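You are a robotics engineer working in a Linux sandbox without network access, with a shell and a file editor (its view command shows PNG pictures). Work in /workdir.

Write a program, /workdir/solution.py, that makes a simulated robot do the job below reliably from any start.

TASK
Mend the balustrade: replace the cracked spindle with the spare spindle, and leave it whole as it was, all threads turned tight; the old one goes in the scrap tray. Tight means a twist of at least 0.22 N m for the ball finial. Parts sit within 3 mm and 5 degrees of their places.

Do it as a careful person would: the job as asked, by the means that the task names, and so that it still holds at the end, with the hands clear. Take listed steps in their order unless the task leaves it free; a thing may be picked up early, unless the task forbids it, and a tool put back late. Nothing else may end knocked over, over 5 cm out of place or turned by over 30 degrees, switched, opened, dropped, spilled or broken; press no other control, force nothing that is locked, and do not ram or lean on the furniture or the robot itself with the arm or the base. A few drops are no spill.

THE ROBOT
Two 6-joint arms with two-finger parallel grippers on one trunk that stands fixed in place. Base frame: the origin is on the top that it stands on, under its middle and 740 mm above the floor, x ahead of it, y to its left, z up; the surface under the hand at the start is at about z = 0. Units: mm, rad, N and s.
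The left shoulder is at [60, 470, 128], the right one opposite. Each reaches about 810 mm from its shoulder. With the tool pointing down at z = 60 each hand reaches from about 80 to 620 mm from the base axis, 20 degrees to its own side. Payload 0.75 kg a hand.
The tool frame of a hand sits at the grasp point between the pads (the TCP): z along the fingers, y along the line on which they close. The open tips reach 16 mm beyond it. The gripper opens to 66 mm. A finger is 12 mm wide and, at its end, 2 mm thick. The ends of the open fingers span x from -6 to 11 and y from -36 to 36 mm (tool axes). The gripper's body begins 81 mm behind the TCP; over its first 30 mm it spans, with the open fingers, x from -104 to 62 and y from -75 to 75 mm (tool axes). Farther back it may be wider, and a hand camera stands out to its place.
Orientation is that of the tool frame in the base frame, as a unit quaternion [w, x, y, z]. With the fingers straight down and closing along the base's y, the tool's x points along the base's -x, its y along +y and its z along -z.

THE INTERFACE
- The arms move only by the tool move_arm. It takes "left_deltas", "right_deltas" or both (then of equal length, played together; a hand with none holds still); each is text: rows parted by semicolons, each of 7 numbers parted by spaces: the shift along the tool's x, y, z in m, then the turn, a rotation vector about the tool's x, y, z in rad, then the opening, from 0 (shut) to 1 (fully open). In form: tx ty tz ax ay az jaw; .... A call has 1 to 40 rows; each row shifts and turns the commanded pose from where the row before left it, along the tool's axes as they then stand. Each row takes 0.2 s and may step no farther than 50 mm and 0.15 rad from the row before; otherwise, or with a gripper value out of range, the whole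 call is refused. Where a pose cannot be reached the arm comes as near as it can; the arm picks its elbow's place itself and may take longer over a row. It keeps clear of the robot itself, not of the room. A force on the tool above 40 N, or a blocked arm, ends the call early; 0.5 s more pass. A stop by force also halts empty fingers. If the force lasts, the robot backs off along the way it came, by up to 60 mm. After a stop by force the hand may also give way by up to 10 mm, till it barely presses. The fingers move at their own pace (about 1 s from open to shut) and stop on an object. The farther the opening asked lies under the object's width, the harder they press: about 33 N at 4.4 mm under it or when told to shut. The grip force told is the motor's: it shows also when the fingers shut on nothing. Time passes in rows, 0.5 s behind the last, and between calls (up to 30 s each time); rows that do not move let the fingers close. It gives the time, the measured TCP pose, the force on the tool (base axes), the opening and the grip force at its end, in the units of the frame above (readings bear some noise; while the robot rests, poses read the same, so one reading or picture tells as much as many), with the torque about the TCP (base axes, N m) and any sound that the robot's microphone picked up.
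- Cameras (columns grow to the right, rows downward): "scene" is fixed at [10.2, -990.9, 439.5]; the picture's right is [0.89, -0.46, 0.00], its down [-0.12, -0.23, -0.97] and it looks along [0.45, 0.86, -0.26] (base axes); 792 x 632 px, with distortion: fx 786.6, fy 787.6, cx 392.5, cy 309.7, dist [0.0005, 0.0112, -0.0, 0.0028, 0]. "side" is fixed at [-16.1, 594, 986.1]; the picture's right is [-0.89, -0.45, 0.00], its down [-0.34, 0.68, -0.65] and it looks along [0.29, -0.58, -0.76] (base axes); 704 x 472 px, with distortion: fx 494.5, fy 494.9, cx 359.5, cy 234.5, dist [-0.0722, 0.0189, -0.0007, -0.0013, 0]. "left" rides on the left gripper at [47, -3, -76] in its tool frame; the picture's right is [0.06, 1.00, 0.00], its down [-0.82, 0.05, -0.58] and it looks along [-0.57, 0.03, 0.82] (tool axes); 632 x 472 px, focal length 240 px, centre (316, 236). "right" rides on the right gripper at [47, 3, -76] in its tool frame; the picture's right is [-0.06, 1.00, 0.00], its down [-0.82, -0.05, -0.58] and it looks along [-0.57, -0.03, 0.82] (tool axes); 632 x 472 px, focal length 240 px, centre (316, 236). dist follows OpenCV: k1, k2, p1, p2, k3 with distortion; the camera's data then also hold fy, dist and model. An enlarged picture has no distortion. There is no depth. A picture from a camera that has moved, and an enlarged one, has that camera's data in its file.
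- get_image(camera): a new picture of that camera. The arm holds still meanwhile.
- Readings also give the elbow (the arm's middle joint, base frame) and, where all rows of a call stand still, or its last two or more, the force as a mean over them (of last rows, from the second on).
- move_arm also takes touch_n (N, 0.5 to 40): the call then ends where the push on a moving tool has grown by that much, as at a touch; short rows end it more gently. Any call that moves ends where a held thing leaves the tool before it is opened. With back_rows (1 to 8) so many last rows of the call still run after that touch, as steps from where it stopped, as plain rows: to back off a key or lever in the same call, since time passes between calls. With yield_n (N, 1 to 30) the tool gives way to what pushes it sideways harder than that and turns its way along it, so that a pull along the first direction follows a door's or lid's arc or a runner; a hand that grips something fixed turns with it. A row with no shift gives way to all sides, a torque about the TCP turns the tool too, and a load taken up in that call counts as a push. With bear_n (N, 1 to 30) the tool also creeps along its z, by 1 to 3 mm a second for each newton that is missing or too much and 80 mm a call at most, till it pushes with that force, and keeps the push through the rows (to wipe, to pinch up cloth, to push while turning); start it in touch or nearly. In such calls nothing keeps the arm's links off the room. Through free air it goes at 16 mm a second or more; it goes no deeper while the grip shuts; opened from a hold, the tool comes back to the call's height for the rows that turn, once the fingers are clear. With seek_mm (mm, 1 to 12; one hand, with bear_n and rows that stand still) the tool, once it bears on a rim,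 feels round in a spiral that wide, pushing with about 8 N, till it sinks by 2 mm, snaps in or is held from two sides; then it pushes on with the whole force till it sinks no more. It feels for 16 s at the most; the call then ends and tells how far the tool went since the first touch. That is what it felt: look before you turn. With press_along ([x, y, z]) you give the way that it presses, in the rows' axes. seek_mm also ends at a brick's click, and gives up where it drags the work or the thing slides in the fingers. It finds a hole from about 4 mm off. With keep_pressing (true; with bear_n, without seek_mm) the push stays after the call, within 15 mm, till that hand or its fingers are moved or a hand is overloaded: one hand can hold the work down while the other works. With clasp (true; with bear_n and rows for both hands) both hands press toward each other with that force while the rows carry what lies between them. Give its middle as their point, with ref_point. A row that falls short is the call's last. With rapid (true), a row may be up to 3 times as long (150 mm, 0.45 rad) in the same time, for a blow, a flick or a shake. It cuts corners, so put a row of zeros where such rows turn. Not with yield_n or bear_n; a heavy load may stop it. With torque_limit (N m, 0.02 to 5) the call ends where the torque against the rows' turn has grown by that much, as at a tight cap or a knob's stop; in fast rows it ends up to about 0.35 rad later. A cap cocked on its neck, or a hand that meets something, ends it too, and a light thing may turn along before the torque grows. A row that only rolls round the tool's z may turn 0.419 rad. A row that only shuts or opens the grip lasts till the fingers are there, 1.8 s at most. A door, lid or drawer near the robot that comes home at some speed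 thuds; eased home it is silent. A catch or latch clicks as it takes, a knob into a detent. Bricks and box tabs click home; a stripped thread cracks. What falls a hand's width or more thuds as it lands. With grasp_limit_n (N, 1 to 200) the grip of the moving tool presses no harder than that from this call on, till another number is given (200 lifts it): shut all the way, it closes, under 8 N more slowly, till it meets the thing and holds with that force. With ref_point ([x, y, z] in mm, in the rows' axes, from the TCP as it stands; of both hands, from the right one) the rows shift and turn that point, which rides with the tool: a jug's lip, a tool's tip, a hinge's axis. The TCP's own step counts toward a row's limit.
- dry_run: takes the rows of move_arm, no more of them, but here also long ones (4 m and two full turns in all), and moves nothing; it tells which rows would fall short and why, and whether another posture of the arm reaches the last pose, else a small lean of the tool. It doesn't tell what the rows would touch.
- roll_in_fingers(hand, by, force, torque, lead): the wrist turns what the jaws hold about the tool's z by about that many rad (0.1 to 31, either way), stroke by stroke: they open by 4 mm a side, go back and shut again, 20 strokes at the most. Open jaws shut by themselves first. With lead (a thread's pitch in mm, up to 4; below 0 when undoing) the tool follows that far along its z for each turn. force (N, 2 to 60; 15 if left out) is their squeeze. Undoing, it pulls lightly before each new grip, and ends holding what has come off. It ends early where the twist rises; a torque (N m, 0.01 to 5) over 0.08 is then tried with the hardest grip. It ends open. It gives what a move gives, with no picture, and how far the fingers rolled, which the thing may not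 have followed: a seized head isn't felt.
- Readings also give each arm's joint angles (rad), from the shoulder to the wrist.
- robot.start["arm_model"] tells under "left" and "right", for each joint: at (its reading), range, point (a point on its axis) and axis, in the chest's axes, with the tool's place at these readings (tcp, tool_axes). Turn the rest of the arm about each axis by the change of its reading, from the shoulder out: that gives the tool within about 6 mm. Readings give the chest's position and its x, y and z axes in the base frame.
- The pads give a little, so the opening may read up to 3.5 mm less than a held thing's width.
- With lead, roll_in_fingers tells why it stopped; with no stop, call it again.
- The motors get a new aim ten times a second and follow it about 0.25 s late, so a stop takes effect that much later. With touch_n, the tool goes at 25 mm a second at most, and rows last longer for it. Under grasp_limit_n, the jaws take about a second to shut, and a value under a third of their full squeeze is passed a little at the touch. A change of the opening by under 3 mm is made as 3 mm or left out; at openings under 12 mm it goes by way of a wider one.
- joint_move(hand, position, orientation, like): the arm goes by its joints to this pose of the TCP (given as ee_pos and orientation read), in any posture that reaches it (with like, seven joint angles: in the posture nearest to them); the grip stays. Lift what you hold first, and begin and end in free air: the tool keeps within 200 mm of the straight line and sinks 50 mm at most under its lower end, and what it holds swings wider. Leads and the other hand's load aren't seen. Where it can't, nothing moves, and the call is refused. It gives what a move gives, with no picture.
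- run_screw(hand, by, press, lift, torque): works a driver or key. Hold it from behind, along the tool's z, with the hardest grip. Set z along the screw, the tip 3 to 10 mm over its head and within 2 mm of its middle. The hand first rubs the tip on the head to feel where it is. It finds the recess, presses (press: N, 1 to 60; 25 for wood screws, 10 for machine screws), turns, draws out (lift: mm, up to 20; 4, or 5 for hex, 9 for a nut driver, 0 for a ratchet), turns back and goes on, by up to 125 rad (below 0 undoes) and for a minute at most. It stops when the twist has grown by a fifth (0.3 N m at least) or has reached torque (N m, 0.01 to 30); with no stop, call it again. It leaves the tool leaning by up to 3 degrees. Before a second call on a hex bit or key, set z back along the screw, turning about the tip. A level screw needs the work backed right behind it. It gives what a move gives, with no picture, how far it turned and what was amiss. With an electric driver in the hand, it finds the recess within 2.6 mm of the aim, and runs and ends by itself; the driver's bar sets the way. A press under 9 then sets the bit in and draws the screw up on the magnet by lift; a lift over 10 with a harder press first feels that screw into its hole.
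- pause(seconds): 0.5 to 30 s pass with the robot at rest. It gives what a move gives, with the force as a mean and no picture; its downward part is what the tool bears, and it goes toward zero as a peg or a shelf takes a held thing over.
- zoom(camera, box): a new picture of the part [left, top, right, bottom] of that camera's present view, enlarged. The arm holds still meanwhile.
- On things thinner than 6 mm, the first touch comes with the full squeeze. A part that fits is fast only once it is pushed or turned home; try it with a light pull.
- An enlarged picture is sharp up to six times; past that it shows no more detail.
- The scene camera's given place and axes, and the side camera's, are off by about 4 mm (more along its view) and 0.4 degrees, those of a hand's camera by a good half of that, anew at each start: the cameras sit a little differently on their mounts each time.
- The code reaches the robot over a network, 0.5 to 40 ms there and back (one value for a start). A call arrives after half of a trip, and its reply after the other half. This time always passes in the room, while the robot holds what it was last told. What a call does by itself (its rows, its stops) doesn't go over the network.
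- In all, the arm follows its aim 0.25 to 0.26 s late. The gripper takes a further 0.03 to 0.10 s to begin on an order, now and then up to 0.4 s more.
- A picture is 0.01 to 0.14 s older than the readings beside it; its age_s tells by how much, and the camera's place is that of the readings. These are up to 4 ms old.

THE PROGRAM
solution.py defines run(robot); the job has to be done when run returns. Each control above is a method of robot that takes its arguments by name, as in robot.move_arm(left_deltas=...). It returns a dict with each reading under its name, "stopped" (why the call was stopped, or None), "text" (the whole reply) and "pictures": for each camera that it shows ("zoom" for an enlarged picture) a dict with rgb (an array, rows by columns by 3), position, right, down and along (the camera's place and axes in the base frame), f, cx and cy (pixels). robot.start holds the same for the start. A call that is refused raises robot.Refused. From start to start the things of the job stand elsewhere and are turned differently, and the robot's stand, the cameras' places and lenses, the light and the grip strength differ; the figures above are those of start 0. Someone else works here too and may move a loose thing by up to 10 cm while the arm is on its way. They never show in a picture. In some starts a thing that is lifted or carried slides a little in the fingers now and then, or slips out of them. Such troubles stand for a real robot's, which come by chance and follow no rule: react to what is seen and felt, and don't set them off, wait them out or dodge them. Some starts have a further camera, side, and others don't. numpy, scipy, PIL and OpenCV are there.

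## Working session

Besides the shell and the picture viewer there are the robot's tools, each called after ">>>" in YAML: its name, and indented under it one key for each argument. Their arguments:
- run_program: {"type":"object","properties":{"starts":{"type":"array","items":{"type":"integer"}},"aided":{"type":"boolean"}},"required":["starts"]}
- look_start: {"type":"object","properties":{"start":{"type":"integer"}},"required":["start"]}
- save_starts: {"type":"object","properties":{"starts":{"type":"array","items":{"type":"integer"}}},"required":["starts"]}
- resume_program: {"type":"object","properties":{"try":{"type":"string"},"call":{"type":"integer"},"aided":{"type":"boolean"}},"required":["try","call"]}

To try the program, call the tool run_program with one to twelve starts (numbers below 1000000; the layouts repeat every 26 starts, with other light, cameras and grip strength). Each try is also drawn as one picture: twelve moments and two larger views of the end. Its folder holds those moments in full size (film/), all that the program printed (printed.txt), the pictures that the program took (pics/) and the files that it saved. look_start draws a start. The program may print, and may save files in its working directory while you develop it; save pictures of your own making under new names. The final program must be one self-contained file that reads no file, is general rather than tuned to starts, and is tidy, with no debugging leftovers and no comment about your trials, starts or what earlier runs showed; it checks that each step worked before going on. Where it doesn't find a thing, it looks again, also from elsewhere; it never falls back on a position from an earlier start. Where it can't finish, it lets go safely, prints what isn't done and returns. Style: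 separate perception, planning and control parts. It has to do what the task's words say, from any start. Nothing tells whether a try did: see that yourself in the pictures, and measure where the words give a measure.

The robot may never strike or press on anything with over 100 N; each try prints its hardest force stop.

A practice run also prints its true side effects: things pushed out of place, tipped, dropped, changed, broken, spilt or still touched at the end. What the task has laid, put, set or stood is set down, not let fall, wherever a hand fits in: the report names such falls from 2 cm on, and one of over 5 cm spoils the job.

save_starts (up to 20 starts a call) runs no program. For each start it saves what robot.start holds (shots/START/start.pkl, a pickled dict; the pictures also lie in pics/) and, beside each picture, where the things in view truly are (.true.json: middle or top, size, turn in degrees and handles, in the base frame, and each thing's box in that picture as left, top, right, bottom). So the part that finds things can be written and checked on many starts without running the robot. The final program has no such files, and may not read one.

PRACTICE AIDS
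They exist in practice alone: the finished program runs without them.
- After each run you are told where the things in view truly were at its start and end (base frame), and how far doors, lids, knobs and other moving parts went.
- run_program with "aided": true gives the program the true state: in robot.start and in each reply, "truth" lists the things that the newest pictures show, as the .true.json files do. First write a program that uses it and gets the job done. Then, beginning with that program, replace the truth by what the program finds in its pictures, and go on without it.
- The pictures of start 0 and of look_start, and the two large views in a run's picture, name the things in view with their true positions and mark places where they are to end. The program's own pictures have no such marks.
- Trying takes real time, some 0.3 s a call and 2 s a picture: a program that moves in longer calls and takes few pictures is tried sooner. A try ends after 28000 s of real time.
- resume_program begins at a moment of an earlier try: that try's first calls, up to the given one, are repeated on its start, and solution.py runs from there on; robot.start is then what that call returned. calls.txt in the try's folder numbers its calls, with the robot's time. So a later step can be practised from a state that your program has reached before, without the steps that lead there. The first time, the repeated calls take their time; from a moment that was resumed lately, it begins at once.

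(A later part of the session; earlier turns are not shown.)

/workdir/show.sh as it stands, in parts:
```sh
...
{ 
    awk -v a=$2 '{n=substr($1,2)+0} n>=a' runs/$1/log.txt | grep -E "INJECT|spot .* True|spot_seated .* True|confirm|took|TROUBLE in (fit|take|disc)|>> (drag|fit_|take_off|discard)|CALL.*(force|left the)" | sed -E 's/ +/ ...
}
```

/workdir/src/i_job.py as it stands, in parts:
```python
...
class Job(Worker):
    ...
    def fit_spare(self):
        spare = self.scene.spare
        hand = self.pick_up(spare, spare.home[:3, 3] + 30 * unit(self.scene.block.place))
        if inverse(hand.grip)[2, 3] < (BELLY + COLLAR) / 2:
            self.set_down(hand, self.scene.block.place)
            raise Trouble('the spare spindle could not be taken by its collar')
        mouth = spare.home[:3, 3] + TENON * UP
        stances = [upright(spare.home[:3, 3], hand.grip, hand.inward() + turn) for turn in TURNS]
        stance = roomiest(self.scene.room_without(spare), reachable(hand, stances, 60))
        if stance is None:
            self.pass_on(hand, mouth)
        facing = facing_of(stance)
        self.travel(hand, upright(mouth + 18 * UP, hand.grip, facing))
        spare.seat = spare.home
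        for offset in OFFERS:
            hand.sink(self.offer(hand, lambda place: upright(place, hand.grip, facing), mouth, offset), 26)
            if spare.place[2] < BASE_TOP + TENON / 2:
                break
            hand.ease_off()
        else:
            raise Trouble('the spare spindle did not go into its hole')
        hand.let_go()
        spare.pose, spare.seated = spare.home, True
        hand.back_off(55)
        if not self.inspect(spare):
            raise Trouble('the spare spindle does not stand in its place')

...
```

```bash
cd /workdir; f(){ n=$(grep -m1 -E "INJECT|left the tool" runs/039_start$1/log.txt | sed -E 's/^\[([0-9]+)\].*/\1/'); echo "== $1"; awk -v a=$n '{n=substr($1,2)+0} n>=a' runs/039_start$1/log.txt | grep -E "spot spare.* True|spot_seated .* True|confirm|took|TROUBLE in fit|route.*tilt [1-9][0-9]|CALL.*force on|load spare|>> lay" | sed -E 's/ +/ /g; s/CALL move_arm \{[^}]*\}//; s/spare spindle/sp/g; s/route (right|left) .*->/route \1/' | cut -c1-${3:-150} | head -$2; }; f 2120 34; f 2101 30; f 2114 14
```

```text
== 2120
[369] TROUBLE in fit_spare the sp slipped out of the fingers
[374] spot sp True [ 29.1 -14.8 33.3] rv[ -15.8 122.1 -116.9] tilt 92 mid [ 41.6 -62.2 31.1] sp [ 41. -62. 32.] yaw -24.0 tilt 91
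[375] route right [ 78.5 -124.3 69.3] face -90.5 tilt 41.7 room 21 88
[378] confirm sp True [ 30.1 -15. 33.4] rv[ -15.1 120.2 -119.2] tilt 90 mid [ 42.2 -62.4 33. ] sp [ 41. -62. 32.] yaw -24.0 tilt 91
[384] took sp gap 17.4 grip [77.9 2.8 57.4] rv[ 64.4 -107.4 -35.7] [1.5 1.3 1.2 0.6 0.8 0.6]
[391] load spare [ 23.8 -16.6 63.7] rv[ -17.6 115.4 -121.7] corr [-2. -2.8 6. ] [ 1. -3.7 0. ] mid [ 37.7 -63.5 66.2] sp [ 37. -62. 65.] yaw 140.0 til
[391] route right [ -7.2 -25.2 151.5] face -30.3 tilt 54.8 room 11 99
[392] TROUBLE in fit_spare the sp slipped out of the fingers
[404] spot sp True [33.1 30.4 34.5] rv[-65.8 79.9 -75.5] tilt 93 mid [81.1 21. 31.7] sp [79. 23. 28.] yaw 142.0 tilt 112
[405] route right [142.3 -2.1 74.1] face -5.4 tilt 28.5 room 27 43
[407] confirm sp False [33.1 30.4 34.5] rv[-65.8 79.9 -75.5] tilt 93 mid [81.1 21. 31.7] sp [79. 23. 28.] yaw 142.0 tilt 112
[414] TROUBLE in fit_spare the sp did not come between the fingers
[419] spot sp True [32.8 29.8 35.5] rv[-67.5 80.1 -73.9] tilt 95 mid [80.9 21.5 31.6] sp [79. 23. 28.] yaw 142.0 tilt 112
[420] route right [145.6 -10.2 67.9] face 4.5 tilt 41.9 room 61 33
[424] confirm sp True [32.9 28.8 40.4] rv[-70.3 83.8 -71.6] tilt 99 mid [80.5 20.3 32.8] sp [79. 23. 28.] yaw 142.0 tilt 112
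[431] TROUBLE in fit_spare the sp did not come between the fingers
[436] spot sp True [34.2 28.5 34.2] rv[-68.2 78. -72.8] tilt 94 mid [82.6 22. 30.8] sp [79. 23. 28.] yaw 144.0 tilt 112
[437] route right [152.8 -8.7 69.3] face -171.2 tilt 44.0 room 41 96
[441] confirm sp False [34.2 28.5 34.2] rv[-68.2 78. -72.8] tilt 94 mid [82.6 22. 30.8] sp [79. 23. 28.] yaw 144.0 tilt 112
[448] TROUBLE in fit_spare the sp did not come between the fingers
[454] spot sp True [33.2 28.4 35.6] rv[-69.1 78.5 -71.9] tilt 95 mid [81.6 22.2 31.3] sp [79. 23. 28.] yaw 144.0 tilt 112
[455] route right [83.7 12.9 69.4] face 0.2 tilt 34.7 room 0 99
[458] confirm sp True [32.9 28.6 39.5] rv[-72.2 80. -68.8] tilt 98 mid [81.1 23.8 32.4] sp [79. 23. 28.] yaw 144.0 tilt 112
[464] took sp gap 19.0 grip [27.9 -0.6 17.3] rv[ 98.3 -77.5 -65.2] [1.8 1.1 1.3 0.8 0.8 0.7]
[471] load spare [32.9 28.2 79.5] rv[-78.7 90. -56.3] corr [ 2.2 0.6 -5.8] [-3.9 13.6 -0.3] mid [78.4 26.1 61.4] sp [79. 26. 63.] yaw 144.0 tilt 111
[471] >> lay right
[477] load spare [-159. -136.1 63.8] rv[ 9.3 -111.1 132.7] corr [-0.1 0.1 0.2] [-0.8 -0.1 -0. ] mid [-158.7 -184.4 72.4] sp [-158. -185. 72.] yaw -96.
[487] TROUBLE in fit_spare the sp could not be taken by its collar
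[492] spot sp True [-164.1 -135.5 11.7] rv[ -0.7 128.5 -125.4] tilt 91 mid [-163.6 -184.5 10.6] sp [-163. -185. 10.] yaw 2.0 tilt 91
[493] route right [-151.9 -249.1 54.7] face -95.5 tilt 28.5 room 36 0
[498] confirm sp True [-163.3 -135.8 11.8] rv[ -0.5 128.6 -125.5] tilt 91 mid [-162.9 -184.8 10.6] sp [-163. -185. 10.] yaw 2.0 tilt 91
[505] TROUBLE in fit_spare the sp did not come between the fingers
== 2101
[378] TROUBLE in fit_spare the sp slipped out of the fingers
[383] spot sp True [ 22.3 -13.4 31.7] rv[-90.4 17.1 -16.6] tilt 92 mid [40.2 32.2 30.3] sp [39. 31. 32.] yaw 160.0 tilt 91
[386] route left [ 78.9 105.1 67.9] face -98.2 tilt 46.7 room 20 86
[392] confirm sp False [ 22.3 -13.4 31.7] rv[-90.4 17.1 -16.6] tilt 92 mid [40.2 32.2 30.3] sp [39. 31. 32.] yaw 160.0 tilt 91
[398] took sp gap 17.2 grip [-66.2 -5.1 81.5] rv[ 86.5 109.5 37.3] [1.2 1. 1.1 0.9 0.7 0.8]
[405] load spare [ 23.5 -12.9 65.6] rv[-90.2 17. -16.5] corr [0. 0. 0.] [0. 0. 0.] mid [41.3 32.7 64.5] sp [44. 31. 67.] yaw 156.0 tilt 90
[405] route left [-13.5 -26.4 157.2] face 150.4 tilt 46.2 room 10 20
[413] load spare [ 3.1 -29.6 49.5] rv[ -0.1 -0.3 -132.8] corr [0. 0. 0.] [0. 0. 0.] mid [ 3.1 -29.4 98.5] sp [ -1. -31. 98.] yaw 14.0 tilt 3
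[424] load spare [ 0.2 -30.3 49.7] rv[ -0.4 -0.4 -133.1] corr [0. 0. 0.] [0. 0. 0.] mid [ 0.3 -30. 98.7] sp [ -6. -32. 98.] yaw 14.0 tilt 1
[434] load spare [ 0.3 -28.7 49.2] rv[ -0.2 -0. -133.2] corr [0. 0. 0.] [0. 0. 0.] mid [ 0.5 -28.6 98.2] sp [ -6. -31. 98.] yaw 13.0 tilt 1
[444] load spare [ 0.1 -28.3 47.4] rv[ -0.3 0.3 -133.1] corr [0. 0. 0.] [0. 0. 0.] mid [ 0.3 -28.4 96.4] sp [ -6. -31. 97.] yaw 14.0 tilt 1
[455] load spare [ 1.3 -28. 48.6] rv[ -0. -0. -132.8] corr [0. 0. 0.] [0. 0. 0.] mid [ 1.3 -28. 97.6] sp [ -6. -31. 98.] yaw 14.0 tilt 1
[465] load spare [ 0.8 -28.8 47.4] rv[ -0.2 0.1 -133.2] corr [0. 0. 0.] [0. 0. 0.] mid [ 0.9 -28.8 96.4] sp [ -7. -31. 97.] yaw 13.0 tilt 2
[476] load spare [ -0.9 -29.1 48.6] rv[ -0.2 0.3 -133.4] corr [0. 0. 0.] [0. 0. 0.] mid [ -0.7 -29.2 97.6] sp [ -9. -31. 97.] yaw 13.0 tilt 3
[487] load spare [ 1.1 -28.4 49.5] rv[ 0.2 0. -133. ] corr [0. 0. 0.] [0. 0. 0.] mid [ 1. -28.5 98.5] sp [ -9. -30. 98.] yaw 13.0 tilt 4
[497] load spare [ -0.7 -29.7 49.4] rv[ -0.2 -0.3 -133.2] corr [0. 0. 0.] [0. 0. 0.] mid [ -0.6 -29.5 98.4] sp [-10. -31. 99.] yaw 13.0 tilt 4
[511] load spare [ -0.1 -29.2 51.8] rv[ -0. -0.2 -133.2] corr [0. 0. 0.] [0. 0. 0.] mid [ -0.1 -29. 100.8] sp [ -9. -31. 101.] yaw 13.0 tilt 4
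[521] load spare [ 0.6 -29.4 50.9] rv[ -0.1 -0.5 -133.2] corr [0. 0. 0.] [0. 0. 0.] mid [ 0.6 -29.1 99.9] sp [ -9. -30. 100.] yaw 13.0 tilt 4
[531] load spare [ -0.8 -29.4 48.8] rv[ -0.3 -0. -133. ] corr [0. 0. 0.] [0. 0. 0.] mid [ -0.6 -29.3 97.8] sp [-10. -32. 99.] yaw 13.0 tilt 4
[545] load spare [ 0.3 -27.9 48.3] rv[ -0.1 0.1 -133.1] corr [0. 0. 0.] [0. 0. 0.] mid [ 0.4 -27.9 97.3] sp [ -9. -30. 98.] yaw 13.0 tilt 4
[556] load spare [ 0.1 -28.7 48. ] rv[ 0. 0.4 -133.1] corr [0. 0. 0.] [0. 0. 0.] mid [ 0.3 -28.9 97. ] sp [ -9. -31. 98.] yaw 13.0 tilt 4
[565] TROUBLE in fit_spare the sp did not go into its hole
[566] route left [-13.5 -26.4 157.2] face 150.4 tilt 46.2 room 11 20
[571] load spare [ -0.8 -29.2 49.5] rv[ 0. -0. -133.3] corr [0. 0. 0.] [0. 0. 0.] mid [ -0.8 -29.2 98.5] sp [-10. -31. 99.] yaw 13.0 tilt 4
[583] load spare [ -2.3 -29.8 47. ] rv[ -0.1 0.2 -133.5] corr [0. 0. 0.] [0. 0. 0.] mid [ -2.1 -29.9 96. ] sp [-10. -32. 97.] yaw 13.0 tilt 3
[592] load spare [ 0.3 -28.4 50.1] rv[ 0.1 0.1 -132.8] corr [0. 0. 0.] [0. 0. 0.] mid [ 0.3 -28.4 99.1] sp [ -8. -30. 100.] yaw 14.0 tilt 3
[604] load spare [ -1.9 -28.9 46.5] rv[ -0.1 0.3 -133.1] corr [0. 0. 0.] [0. 0. 0.] mid [ -1.7 -29.1 95.5] sp [ -9. -33. 97.] yaw 13.0 tilt 2
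[613] load spare [ -0.5 -29.1 50.2] rv[ -0. -0. -133.1] corr [0. 0. 0.] [0. 0. 0.] mid [ -0.4 -29.1 99.2] sp [ -9. -32. 100.] yaw 13.0 tilt 2
[627] load spare [ -0.4 -29.4 47.5] rv[ 0.4 0.5 -133.2] corr [0. 0. 0.] [0. 0. 0.] mid [ -0.6 -29.8 96.5] sp [ -9. -32. 97.] yaw 13.0 tilt 2
[638] load spare [ -1.7 -28.1 46.6] rv[ 0.1 0.3 -133.4] corr [0. 0. 0.] [0. 0. 0.] mid [ -1.7 -28.3 95.6] sp [-10. -31. 97.] yaw 13.0 tilt 3
== 2114
[357] TROUBLE in fit_spare the sp slipped out of the fingers
[362] spot sp True [-98.6 -42.3 10.8] rv[-90.9 12.6 -12.3] tilt 91 mid [-85.3 4.8 9.5] sp [-85. 4. 10.] yaw -15.0 tilt 91
[363] route right [-104.4 -62.8 49.5] face -105.8 tilt 35.0 room 22 35
[366] confirm sp True [-98. -41.5 11.2] rv[-90.2 12.7 -12.6] tilt 91 mid [-84.4 5.6 10.5] sp [-85. 4. 10.] yaw -15.0 tilt 91
[372]  | stops so far: 1, the hardest at 47 N stopped in row 5 (right hand): the force on the tool passed its limit at 47 N (the readings are from aft
[372] TROUBLE in fit_spare the right arm was stopped: stopped in row 5 (right hand): the force on the tool passed its limit at 47 N (the readings are 
[379] spot sp True [-103.8 -11.2 8.9] rv[-85.6 31.2 -31.4] tilt 90 mid [-72.2 26.3 9.3] sp [-72. 26. 10.] yaw -39.0 tilt 91
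[380] route right [-95.4 -1.2 55.8] face -130.1 tilt 20.0 room 48 29
[383] confirm sp True [-103.4 -10.6 11.4] rv[-87.3 31.7 -30.9] tilt 91 mid [-72. 27. 10.2] sp [-72. 26. 10.] yaw -39.0 tilt 91
[389] took sp gap 18.9 grip [-27.8 -0.5 -2.9] rv[53.6 53.4 78.2] [1.1 1.1 1.1 1. 1.4 0.6]
[396] load spare [-101.9 -11.2 44.5] rv[-86.8 32.3 -29.2] corr [-0.1 0.8 0.2] [ 1.9 -0. 0. ] mid [-71. 26.8 43.4] sp [-71. 26. 43.] yaw -38.0 tilt 91
[396] >> lay right
[402] load spare [ 52.5 -460.1 99.6] rv[-112. 5.7 8.8] corr [-0.7 1.3 -0.5] [ 6.9 -0.9 -0. ] mid [ 49.4 -414.8 81.2] sp [ 49. -416. 83.] yaw 23.0 tilt
[412] TROUBLE in fit_spare the sp could not be taken by its collar
```

```bash
cd /workdir && ls && wc -l src/*.py && cat build.sh && cat src/i_job.py
```

```text
bak
build.sh
chk.py
colours.py
dev.py
e1.py
e6.py
e7.py
e8.py
edit.py
fake.py
fing.pkl
fits.pkl
lib0.py
meas.py
mont.py
mounts.pkl
pics
runs
scan.py
shots
show.sh
slides.py
solution.py
src
start0
summ.py
t1.py
t10.py
t11.py
t2.py
t3.py
t4.py
t5.py
t6.py
t7.py
t8.py
t9.py
t_grip.py
t_grip2.py
t_lean.py
t_lean2.py
t_loose.py
t_lying.py
t_map.py
t_scan.py
t_slide.py
undefined.py
vis0.py
    99 src/a_geom.py
   337 src/b_edges.py
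   146 src/c_models.py
   115 src/d_search.py
   286 src/e_scene.py
   123 src/f_kin.py
   247 src/g_plan.py
   222 src/h_arm.py
   543 src/i_job.py
   175 src/z_debug.py
  2293 total
#!/bin/bash
cd /workdir
if [ "$1" = final ]; then cat src/[a-y]_*.py > solution.py; else cat src/[a-z]_*.py > solution.py; fi
python3 -c "exec(compile(open('solution.py').read().split('# ---- development')[0],'s','exec'))" && wc -l solution.py


# ======================================================================================
# The job
# ======================================================================================

PITCH, STROKE = 1.25, 4.6
RISE = PITCH * STROKE / (2 * np.pi)
# The twist that is aimed at and the least that passes, beyond the wrist's friction, in N m.
FIRM, TIGHT = 0.32, 0.26
# Rounds of views (x, y, heading in degrees) for the left hand, in the base frame; the right hand mirrors them.
SURVEYS = (((330, 240, 0), (240, 220, 0), (160, 220, 0), (230, 260, -70), (230, 260, -160), (230, 260, 70)),
           ((400, 200, -30), (300, 130, 0), (200, 130, 0), (300, 130, -90)))
# Places over the whole table from which a missing thing is looked for, in the base frame.
SWEEP = np.array([[x, y, 0] for x in (120, 300, 480) for y in (-560, -380, -200, 0, 200, 380, 560)])
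# Sideways offsets at which a part is offered to its hole, one after the other.
OFFERS = np.vstack([np.zeros((3, 3)), 1.0 * ring(np.arange(4) * np.pi / 2), np.zeros((1, 3)),
                    1.8 * ring(np.arange(6) * np.pi / 3 + 0.5)])


class Worker:
    """Both hands, with the skills that the job is made of. Only one hand is at work at a time."""

    def __init__(self, robot):
        self.hands = [Hand(robot, side) for side in ('left', 'right')]
        self.scene, self.busy = Scene(), None
        self.reserved, self.tried_grasps = [], []

    # ---- getting about

    def nearest_hands(self, point):
        return sorted(self.hands, key=lambda hand: np.linalg.norm((hand.shoulder() - point)[:2]))

    def employ(self, hand):
        """The hand to go on with, with the other one out of its way. A hand that holds something stays at work."""
        if self.busy and self.busy.load:
            return self.busy
        if self.busy not in (None, hand):
            self.rest(self.busy)
        self.busy = hand
        return hand

    def travel(self, hand, pose, within=(3.0, 1.5)):
        route = plan_route(self.scene.room_without(hand.load), hand, pose)
        if route is None:
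            raise Trouble(f'the {hand.side} hand cannot reach its goal')
        for target in (*route, pose):
            if max(hand.miss(target)) > 3:
                hand.move(target, pace=22 if hand.load else 30)
                hand.settle(target, (6.0, 3.0), 3)
        hand.settle(pose, within)

    def rest(self, hand):
        self.travel(hand, hand.calibration.base() @ hand_pose((240, 420 * hand.sign, 330), 0), (9, 4))

    def look_from(self, place, height, turn=0.0, along=None, back=0.0):
        """Look at a place from above and some way back.

        The hand faces away from its shoulder but for the turn, or either way along a given heading."""
        hand = self.employ(self.nearest_hands(place)[0])
        facing = hand.bearing(place) + turn
        if along is not None:
            facing += wrapped(along - facing, np.pi)
        place = place - back * rot_z(facing)[:, 0]
        self.travel(hand, plan_lookout(self.scene.room_without(hand.load), hand, place, height, facing), (6, 3))
        if hand.load:
            return self.scene.check_load(hand)
        hand.set_jaws(hand.FULL_GAP)
        return self.scene.look(hand)

    # ---- finding things

    def find(self, part):
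        """Look for a loose part: where it was, then from higher up and other sides, then all over the table."""
        def close_view(pose, height=0):
            along = heading(pose) if part in (self.scene.rail, self.scene.tray) else None
            height = max(height, {Finial: 130, Spindle: 150, Container: 215, Rail: 230}[type(part)])
            return apply(pose, part.middle), height, 0, along, 130 + max(height - 230, 0)

        last, base, hints = apply(part.pose, part.middle), self.hands[0].calibration.base(), []
        views = [close_view(part.pose, 230 * part.dropped), close_view(part.pose, 300),
                 (last, 300, 90 * DEG, None, 260), (last, 300, -90 * DEG, None, 260)]
        places = sorted(apply(base, SWEEP), key=lambda place: np.linalg.norm(place - last))
        views += [(place, 300, turn * DEG, None, 330) for turn in (0, 120, -120) for place in places]
        while views:
            place, height, turn, along, radius = views.pop(0)
            sight = self.look_from(place, height, turn, along)
            if part.dropped and self.scene.spot_seated(sight, part) or self.scene.spot([sight], part, place, radius):
                return
            hint = self.scene.hint
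            if hint is not None and len(hints) < 15 and all(np.linalg.norm(hint - other) > 60 for other in hints):
                hints.append(hint)
                views.insert(0, close_view(hint))
        raise Trouble(f'the {part.name} was not found')

    def inspect(self, part):
        """Measure a seated part, if need be from a second place, and tell whether it sits where it belongs."""
        for back, height in ((35, 235), (-25, 235)) if isinstance(part, Rail) else ((90, 205), (35, 235)):
            sight = self.look_from(part.home[:3, 3], height, along=0.0, back=back)
            if self.scene.spot_seated(sight, part) and is_home(part):
                return True
        return False

    # ---- picking up and setting down

    def drag(self, rail):
        """Press on a rail that cannot be grasped where it lies, and draw it along with shut fingertips."""
        for hand in self.nearest_hands(rail.place):
            pose, stroke = plan_drag(self.scene.room_without(rail), hand, rail)
            if pose is not None:
                self.employ(hand).set_jaws(0)
                self.travel(hand, shifted(pose, 20 * UP))
                hand.move(shifted(pose, 8 * UP), pace=6)
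                hand.sink(shifted(pose, 8 * UP), 20)
                hand.move(shifted(hand.calibration.true(hand.aimed), stroke), pace=6, mode=BLIND)
                self.scene.lose(rail)
                hand.back_off()
                return

    def reach_for(self, part, goal):
        """Bring open fingers round a part, if possible those of the hand that is nearest to its goal."""
        for hand in self.nearest_hands(goal):
            grasp, gap = plan_grasp(self.scene.room_without(part), hand, part, self.tried_grasps)
            if grasp is not None:
                break
        else:
            if isinstance(part, Rail) and not part.seated:
                self.drag(part)
            raise Trouble(f'the {part.name} could not be taken as it lay')
        if not part.seated:
            self.tried_grasps.append(grasp)
        self.employ(hand).set_jaws(gap)
        self.travel(hand, backed(grasp, 40))
        sight, subject = self.scene.look(hand), part if part in self.scene.parts else self.scene.block
        end_on = isinstance(part, Spindle) and part.lies
        if not (subject.seated or self.scene.confirm(sight, subject) or end_on):
            raise Trouble(f'the {part.name} is not where it was')
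        if subject is not part:
            part.pose = part.seat = shifted(subject.pose, BLOCK_TOP * UP)
        hand.approach(min(sum(list_grasps(hand, part), []), key=lambda pose: apart(pose, grasp)))
        return hand

    def pick_up(self, part, goal):
        """Get a part into a hand, clear of whatever it sat in or on."""
        if self.busy and self.busy.load is part:
            return self.busy
        scene, block = self.scene, self.scene.block
        in_block = part is scene.spare and block.shapes is not BLOCK
        if in_block:
            self.find(block)
            part.pose = shifted(block.pose, BLOCK_TOP * UP)
        elif not part.seated:
            self.find(part)
        hand = self.reach_for(part, goal)
        if isinstance(part, Finial) and part.seated:
            self.twist_off(hand, part)
        else:
            hand.take(part)
        if in_block:
            block.name, block.shapes, part.seated = 'block', BLOCK, True
            scene.add(part)
        hand.rise({Finial: 26, Rail: 42, Spindle: 36}[type(part)])
        part.seated = part.dropped = False
        self.tried_grasps.clear()
        scene.check_load(hand)
        return hand

    def park(self, hand, near):
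        """Stand a held finial or rail on a free part of the table."""
        part = hand.load
        for _ in range(3):
            tool = plan_parking(self.scene.room_without(part, self.reserved), hand, part, hand.grip, near)
            if tool is None:
                raise Trouble(f'there is no room for the {part.name} on the table')
            goal = tool @ hand.grip
            self.travel(hand, shifted(tool, 150 * UP), (6, 3))
            if not self.scene.refresh(self.scene.check_load(hand), part):
                break
        self.travel(hand, shifted(goal @ inverse(hand.grip), 28 * UP))
        self.scene.check_load(hand)
        tool = goal @ inverse(hand.grip)
        for height in (16, 10, 6):
            hand.move(shifted(tool, height * UP), pace=8)
        hand.sink(shifted(tool, 6 * UP), 14)
        part.dropped = hand.holds_aslant()
        hand.let_go()
        part.pose = frame(part.place * [1, 1, 0], rot_z(heading(part.pose)))
        hand.back_off()

    def lay(self, hand, beds):
        """Lay a held spindle down flat: one tip first, then it swings down in a light grip."""
        part = hand.load
        arc = plan_laying(self.scene.room_without(part), hand, beds)
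        if arc is None:
            raise Trouble(f'there is no place in reach to lay the {part.name}')
        self.travel(hand, shifted(arc[0], 55 * UP), (6, 3))
        if self.scene.refresh(self.scene.check_load(hand), part):
            raise Trouble(f'the place for the {part.name} has changed')
        hand.move(shifted(arc[0], 14 * UP), pace=15)
        hand.settle(shifted(arc[0], 14 * UP), (3, 1.5))
        hand.move(arc[0], pace=6)
        hand.set_jaws(0, 10)
        for pose in arc[1:]:
            hand.move(pose, pace=8)
        hand.let_go()
        self.scene.lose(part)
        part.pose = frame(arc[-1][:3, 3] - part.middle)
        hand.back_off(120)

    def set_down(self, hand, near):
        if isinstance(hand.load, Spindle):
            self.lay(hand, list_beds(self.scene.room_without(hand.load), hand, near))
        else:
            self.park(hand, near)

    def pass_on(self, hand, goal):
        """Leave the load where the other hand can take it, as this one does not reach its goal."""
        name = hand.load.name
        self.set_down(hand, (self.hands[0].shoulder() + self.hands[1].shoulder()) / 2)
        raise Trouble(f'the {hand.side} hand cannot bring the {name} to its place')

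    def offer(self, hand, target, mouth, offset):
        """Bring the load to just above the mouth of its hole. target(place) poses the tool."""
        hand.move(target(mouth + 14 * UP), pace=12)
        hand.settle(target(mouth + 14 * UP), (3, 1))
        self.scene.check_load(hand)
        for height in (9, 5, 3, 1.5):
            hand.move(target(mouth + offset + height * UP), pace=4)
        return target(mouth + offset + 1.5 * UP)

    # ---- threads

    def regrip(self, hand, finial, height, turn, squeeze=200):
        """Take a seated finial anew, with the wrist turned so that it has a whole stroke ahead of it."""
        if hand.load:
            hand.let_go()
        finial.pose = frame((*finial.home[:2, 3], np.clip(height, RAIL_TOP, STUD_TOP - 2)))
        grasp = hand_pose(finial.place + (BALL_HEIGHT + 2) * UP, hand.bearing(finial.place) - turn / 2)
        hand.move(grasp)
        hand.settle(grasp)
        hand.take(finial, squeeze)

    def twist_off(self, hand, finial):
        height = finial.place[2]
        for stroke in range(18):
            self.regrip(hand, finial, height + stroke * RISE, STROKE)
            hand.twist(STROKE, RISE)
            if hand.comes_up():
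                return
        raise Trouble('a finial did not come off')

    def start_thread(self, hand, finial):
        """Set the held finial on its stud and turn it until a light pull shows that the thread has taken."""
        mouth = finial.home[:3, 3] + (STUD_TOP - 1.5 - RAIL_TOP) * UP
        facing = hand.bearing(mouth) + STROKE / 2
        for offset in OFFERS[:8]:
            start = self.offer(hand, lambda place: upright(place, hand.grip, facing), mouth, offset)
            hand.sink(start, 8)
            hand.set_jaws(0, 12)
            finial.seated = True
            hand.twist(-STROKE, -RISE, 0.2, torque_limit=0.15)
            hand.set_jaws(0)
            if not hand.comes_up():
                return
            finial.seated = False
            hand.ease_off()
        hand.back_off(15)
        self.park(hand, finial.place)
        raise Trouble('a finial did not take its thread')

    def run_down(self, hand, finial):
        """Turn a finial down its thread in a light grip until it stops. Gives the torque that the idle wrist reads."""
        idle, stops = [], 0
        for stroke in range(11):
            self.regrip(hand, finial, STUD_TOP - 3 - stroke * RISE, -STROKE, 12)
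            hand.twist(-STROKE, -RISE, 0.2, torque_limit=0.15)
            stops = stops + 1 if hand.stopped else 0
            if not stops:
                idle.append(hand.torque)
            if stops > 1:
                break
        return max(np.median(idle[:6] or [0.1]), 0)

    def tighten(self, hand, finial, idle):
        """Twist with the full grip. The fingers slip at a torque that changes as they go round the ball."""
        for _ in range(3):
            self.regrip(hand, finial, RAIL_TOP, -STROKE / 2)
            torques, most = [0.0, 0.0], 0.0
            for _ in range(80):
                hand.twist(-0.018)
                torques.append(hand.torque - idle)
                most = max(most, np.mean(torques[-3:]))
                if most > FIRM:
                    break
            if most > TIGHT:
                return
        raise Trouble('a finial did not get tight')


class Job(Worker):
    """The steps of the repair. Each one can be begun again from wherever a trouble has left things."""
    through = False

    def survey(self):
        """Look all round from above, tie both arms to the balustrade and find the tray and the spare."""
        scene, taken = self.scene, []
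        for hand in self.hands:
            hand.calibration = Calibration(hand.kinematics, np.eye(4))
            hand.set_jaws(hand.FULL_GAP)
            shots, height = [], max(hand.reading[2, 3], 330)
            for views in SURVEYS:
                for x, y, facing in views:
                    pose = hand_pose((x, y * hand.sign, height), facing * DEG * hand.sign)
                    hand.move(pose)
                    hand.settle(pose, (9, 4))
                    shots.append((hand.snap(), hand.reading))
                if scene.tie(hand, shots):
                    break
            else:
                raise Trouble('the balustrade was not found')
            hand.move(hand.calibration.base() @ hand_pose((240, 420 * hand.sign, height), 0))
            taken += [(hand, *shot) for shot in shots]
        for hand, view, reading in taken:
            scene.sight(hand, view, hand.calibration.true(reading))
        later = [self.look_from(finial.place, 240, turn * DEG) for finial in scene.finials for turn in (-50, 40)]
        scene.room = Room()
        sights = [scene.sight(hand, view, hand.calibration.true(reading)) for hand, view, reading in taken]
        for sight in later:
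            scene.room.learn(sight)
        for part in (scene.tray, scene.block):
            if not scene.spot(sights + later, part, np.zeros(3), 520):
                self.find(part)

    def reserve_room(self):
        """Keep the best place for the rail free of the finials."""
        rail, hand = self.scene.rail, self.rail_hand()
        grip = inverse(list_grasps(hand, rail)[0][0]) @ rail.pose
        tool = plan_parking(self.scene.room_without(None), hand, rail, grip, rail.place)
        self.reserved = [] if tool is None else [Body([Box([0, 0, 25], [80, 346, 50], 'wood')], tool @ grip)]

    def rail_hand(self):
        """The hand for the rail's middle: in case of doubt, the one on the spare's side."""
        return self.nearest_hands(5 * unit(self.scene.block.place))[0]

    def take_off(self, part):
        """Take a finial or the rail off the balustrade and stand it on the table."""
        if part is self.scene.rail:
            self.reserved = []
        goal = self.rail_hand().shoulder() if part is self.scene.rail else part.home[:3, 3]
        hand = self.pick_up(part, goal)
        self.park(hand, part.place)

    def tell_cracked(self):
        scene = self.scene
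        for back, height in ((35, 235), (90, 205), (-25, 235)):
            sight = self.look_from(30 * unit(scene.tray.place), height, along=0.0, back=back)
            greyness = [scene.greyness(sight, part) for part in scene.spindles]
            if max(greyness) > 0.3 and np.diff(np.sort(greyness))[-1] > 0.8:
                scene.cracked = scene.spindles[int(np.argmax(greyness))]
                scene.cracked.name, scene.cracked.shapes = 'cracked spindle', spindle('grey')
                scene.spare.home = scene.cracked.home
                return
        raise Trouble('the cracked spindle could not be told from the others')

    def discard(self):
        scene, cracked, tray = self.scene, self.scene.cracked, self.scene.tray
        hand = self.pick_up(cracked, tray.place)
        if hand is not self.nearest_hands(tray.place)[0]:
            self.pass_on(hand, tray.place)
        self.find(tray)
        self.lay(hand, [shifted(tray.pose, TRAY_FLOOR * UP)])
        if not self.in_tray(cracked):
            raise Trouble('the cracked spindle does not lie in the tray')

    def in_tray(self, part):
        tray = self.scene.tray
        self.find(tray)
        self.find(part)
        ends = apply(inverse(tray.pose) @ part.pose, [-TENON * UP, HEAD * UP])
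        return bool(np.all(np.abs(ends) < [62, 102, 40]))

    def fit_spare(self):
        spare = self.scene.spare
        hand = self.pick_up(spare, spare.home[:3, 3] + 30 * unit(self.scene.block.place))
        if inverse(hand.grip)[2, 3] < (BELLY + COLLAR) / 2:
            self.set_down(hand, self.scene.block.place)
            raise Trouble('the spare spindle could not be taken by its collar')
        mouth = spare.home[:3, 3] + TENON * UP
        stances = [upright(spare.home[:3, 3], hand.grip, hand.inward() + turn) for turn in TURNS]
        stance = roomiest(self.scene.room_without(spare), reachable(hand, stances, 60))
        if stance is None:
            self.pass_on(hand, mouth)
        facing = facing_of(stance)
        self.travel(hand, upright(mouth + 18 * UP, hand.grip, facing))
        spare.seat = spare.home
        for offset in OFFERS:
            hand.sink(self.offer(hand, lambda place: upright(place, hand.grip, facing), mouth, offset), 26)
            if spare.place[2] < BASE_TOP + TENON / 2:
                break
            hand.ease_off()
        else:
            raise Trouble('the spare spindle did not go into its hole')
        hand.let_go()
        spare.pose, spare.seated = spare.home, True
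        hand.back_off(55)
        if not self.inspect(spare):
            raise Trouble('the spare spindle does not stand in its place')

    def fit_rail(self):
        rail = self.scene.rail
        hand = self.pick_up(rail, self.rail_hand().shoulder())
        turns = [turn for turn in (0, np.pi) if hand.reaches(frame(175 * UP, rot_z(turn)) @ inverse(hand.grip))]
        if not turns:
            self.pass_on(hand, rail.home[:3, 3])
        rail.seat = frame(POST_TOP * UP, rot_z(turns[0]))

        def target(place):
            return frame(place, rail.seat[:3, :3]) @ inverse(hand.grip)

        def highest():
            self.scene.check_load(hand)
            return apply(rail.pose, [[0, y, 0] for y in POSTS])[:, 2].max()

        self.travel(hand, target((STUD_TOP + 18) * UP))
        for offset in OFFERS:
            hand.sink(self.offer(hand, target, STUD_TOP * UP, offset), 8, STEERED)
            if highest() < STUD_TOP - 1:
                break
            hand.ease_off()
        else:
            raise Trouble('the rail did not find the studs')
        rail.seated = True
        hand.sink(hand.calibration.true(hand.aimed), 30, BLIND, 10)
        hand.let_go()
        hand.back_off()
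        if not self.inspect(rail):
            raise Trouble('the rail did not go home')

    def fit_finial(self, finial):
        home = finial.home[:3, 3]
        for _ in range(4):
            hand = self.pick_up(finial, home)
            if not hand.holds_aslant():
                break
            self.park(hand, finial.place)
        else:
            raise Trouble('a finial could not be stood up')
        above = upright(home + 28 * UP, hand.grip, -np.sign(home[1]) * 90 * DEG)
        if not hand.reaches(above):
            self.pass_on(hand, home)
        self.travel(hand, above)
        self.scene.check_load(hand)
        self.start_thread(hand, finial)
        idle = self.run_down(hand, finial)
        hand.let_go()
        hand.back_off()
        if not self.inspect(finial):
            raise Trouble('a finial did not run down to the rail')
        self.tighten(self.reach_for(finial, home), finial, idle)
        hand.let_go()
        finial.pose = finial.home
        hand.back_off()

    def steps(self):
        """The steps in their order, as (what it does, method, arguments); each is yielded only once it can begin."""
        scene = self.scene
        yield 'find the parts', self.survey
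        if scene.tray not in scene.parts or scene.block not in scene.parts:
            return
        yield 'find room for the rail', self.reserve_room
        for finial in scene.finials[::-1]:
            yield 'unscrew a finial', self.take_off, finial
        if any(finial.seated for finial in scene.finials):
            return
        yield 'lift off the rail', self.take_off, scene.rail
        if scene.rail.seated:
            return
        yield 'tell the cracked spindle', self.tell_cracked
        if not scene.cracked:
            return
        yield 'put the cracked spindle in the tray', self.discard
        if scene.cracked.seated:
            return
        yield 'fit the spare spindle', self.fit_spare
        if not scene.spare.seated:
            return
        yield 'put the rail back', self.fit_rail
        if not scene.rail.seated:
            return
        for finial in scene.finials:
            yield 'screw a finial on tight', self.fit_finial, finial
        self.through = True

    def recover(self, trouble):
        """After a trouble, leave a seated part where it is and bring the hand up out of the work."""
        hand = self.busy
        if isinstance(trouble, Lost):
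            self.scene.lose(trouble.part)
        if hand is None:
            return
        if not hand.load:
            hand.set_jaws(max(hand.opening, 44))
        elif hand.load.seated and hand.load.place[2] < hand.load.seat[2, 3] + 10:
            hand.let_go()
        else:
            hand.load.seated = False
        hand.back_off(np.clip(215 - hand.pose[2, 3], 0, 45))

    def finish(self):
        """Set down what is still held, and bring the hands clear."""
        hand = self.busy
        if hand and hand.load:
            self.set_down(hand, hand.load.place)
        if hand:
            self.rest(hand)


def attempt(job, robot, step, *arguments, tries=7):
    """Carry out a step, beginning it again after each trouble. Gives the last trouble if it never works."""
    trouble = None
    for tries_left in range(tries, -1, -1):
        try:
            if trouble:
                job.recover(trouble)
            if tries_left:
                step(*arguments)
                return None
        except (Trouble, robot.Refused, ValueError) as error:
            trouble = error
    return trouble


def run(robot):
    job = Job(robot)
    for name, *call in job.steps():
        trouble = attempt(job, robot, *call)
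        if trouble:
            print(f'Not done: {name}, as {trouble}.')
            attempt(job, robot, job.finish)
    if not job.through:
        print('Not done: the later steps, so the balustrade is not mended.')
    if attempt(job, robot, job.finish):
        print('Not done: bring the hands clear.')
```

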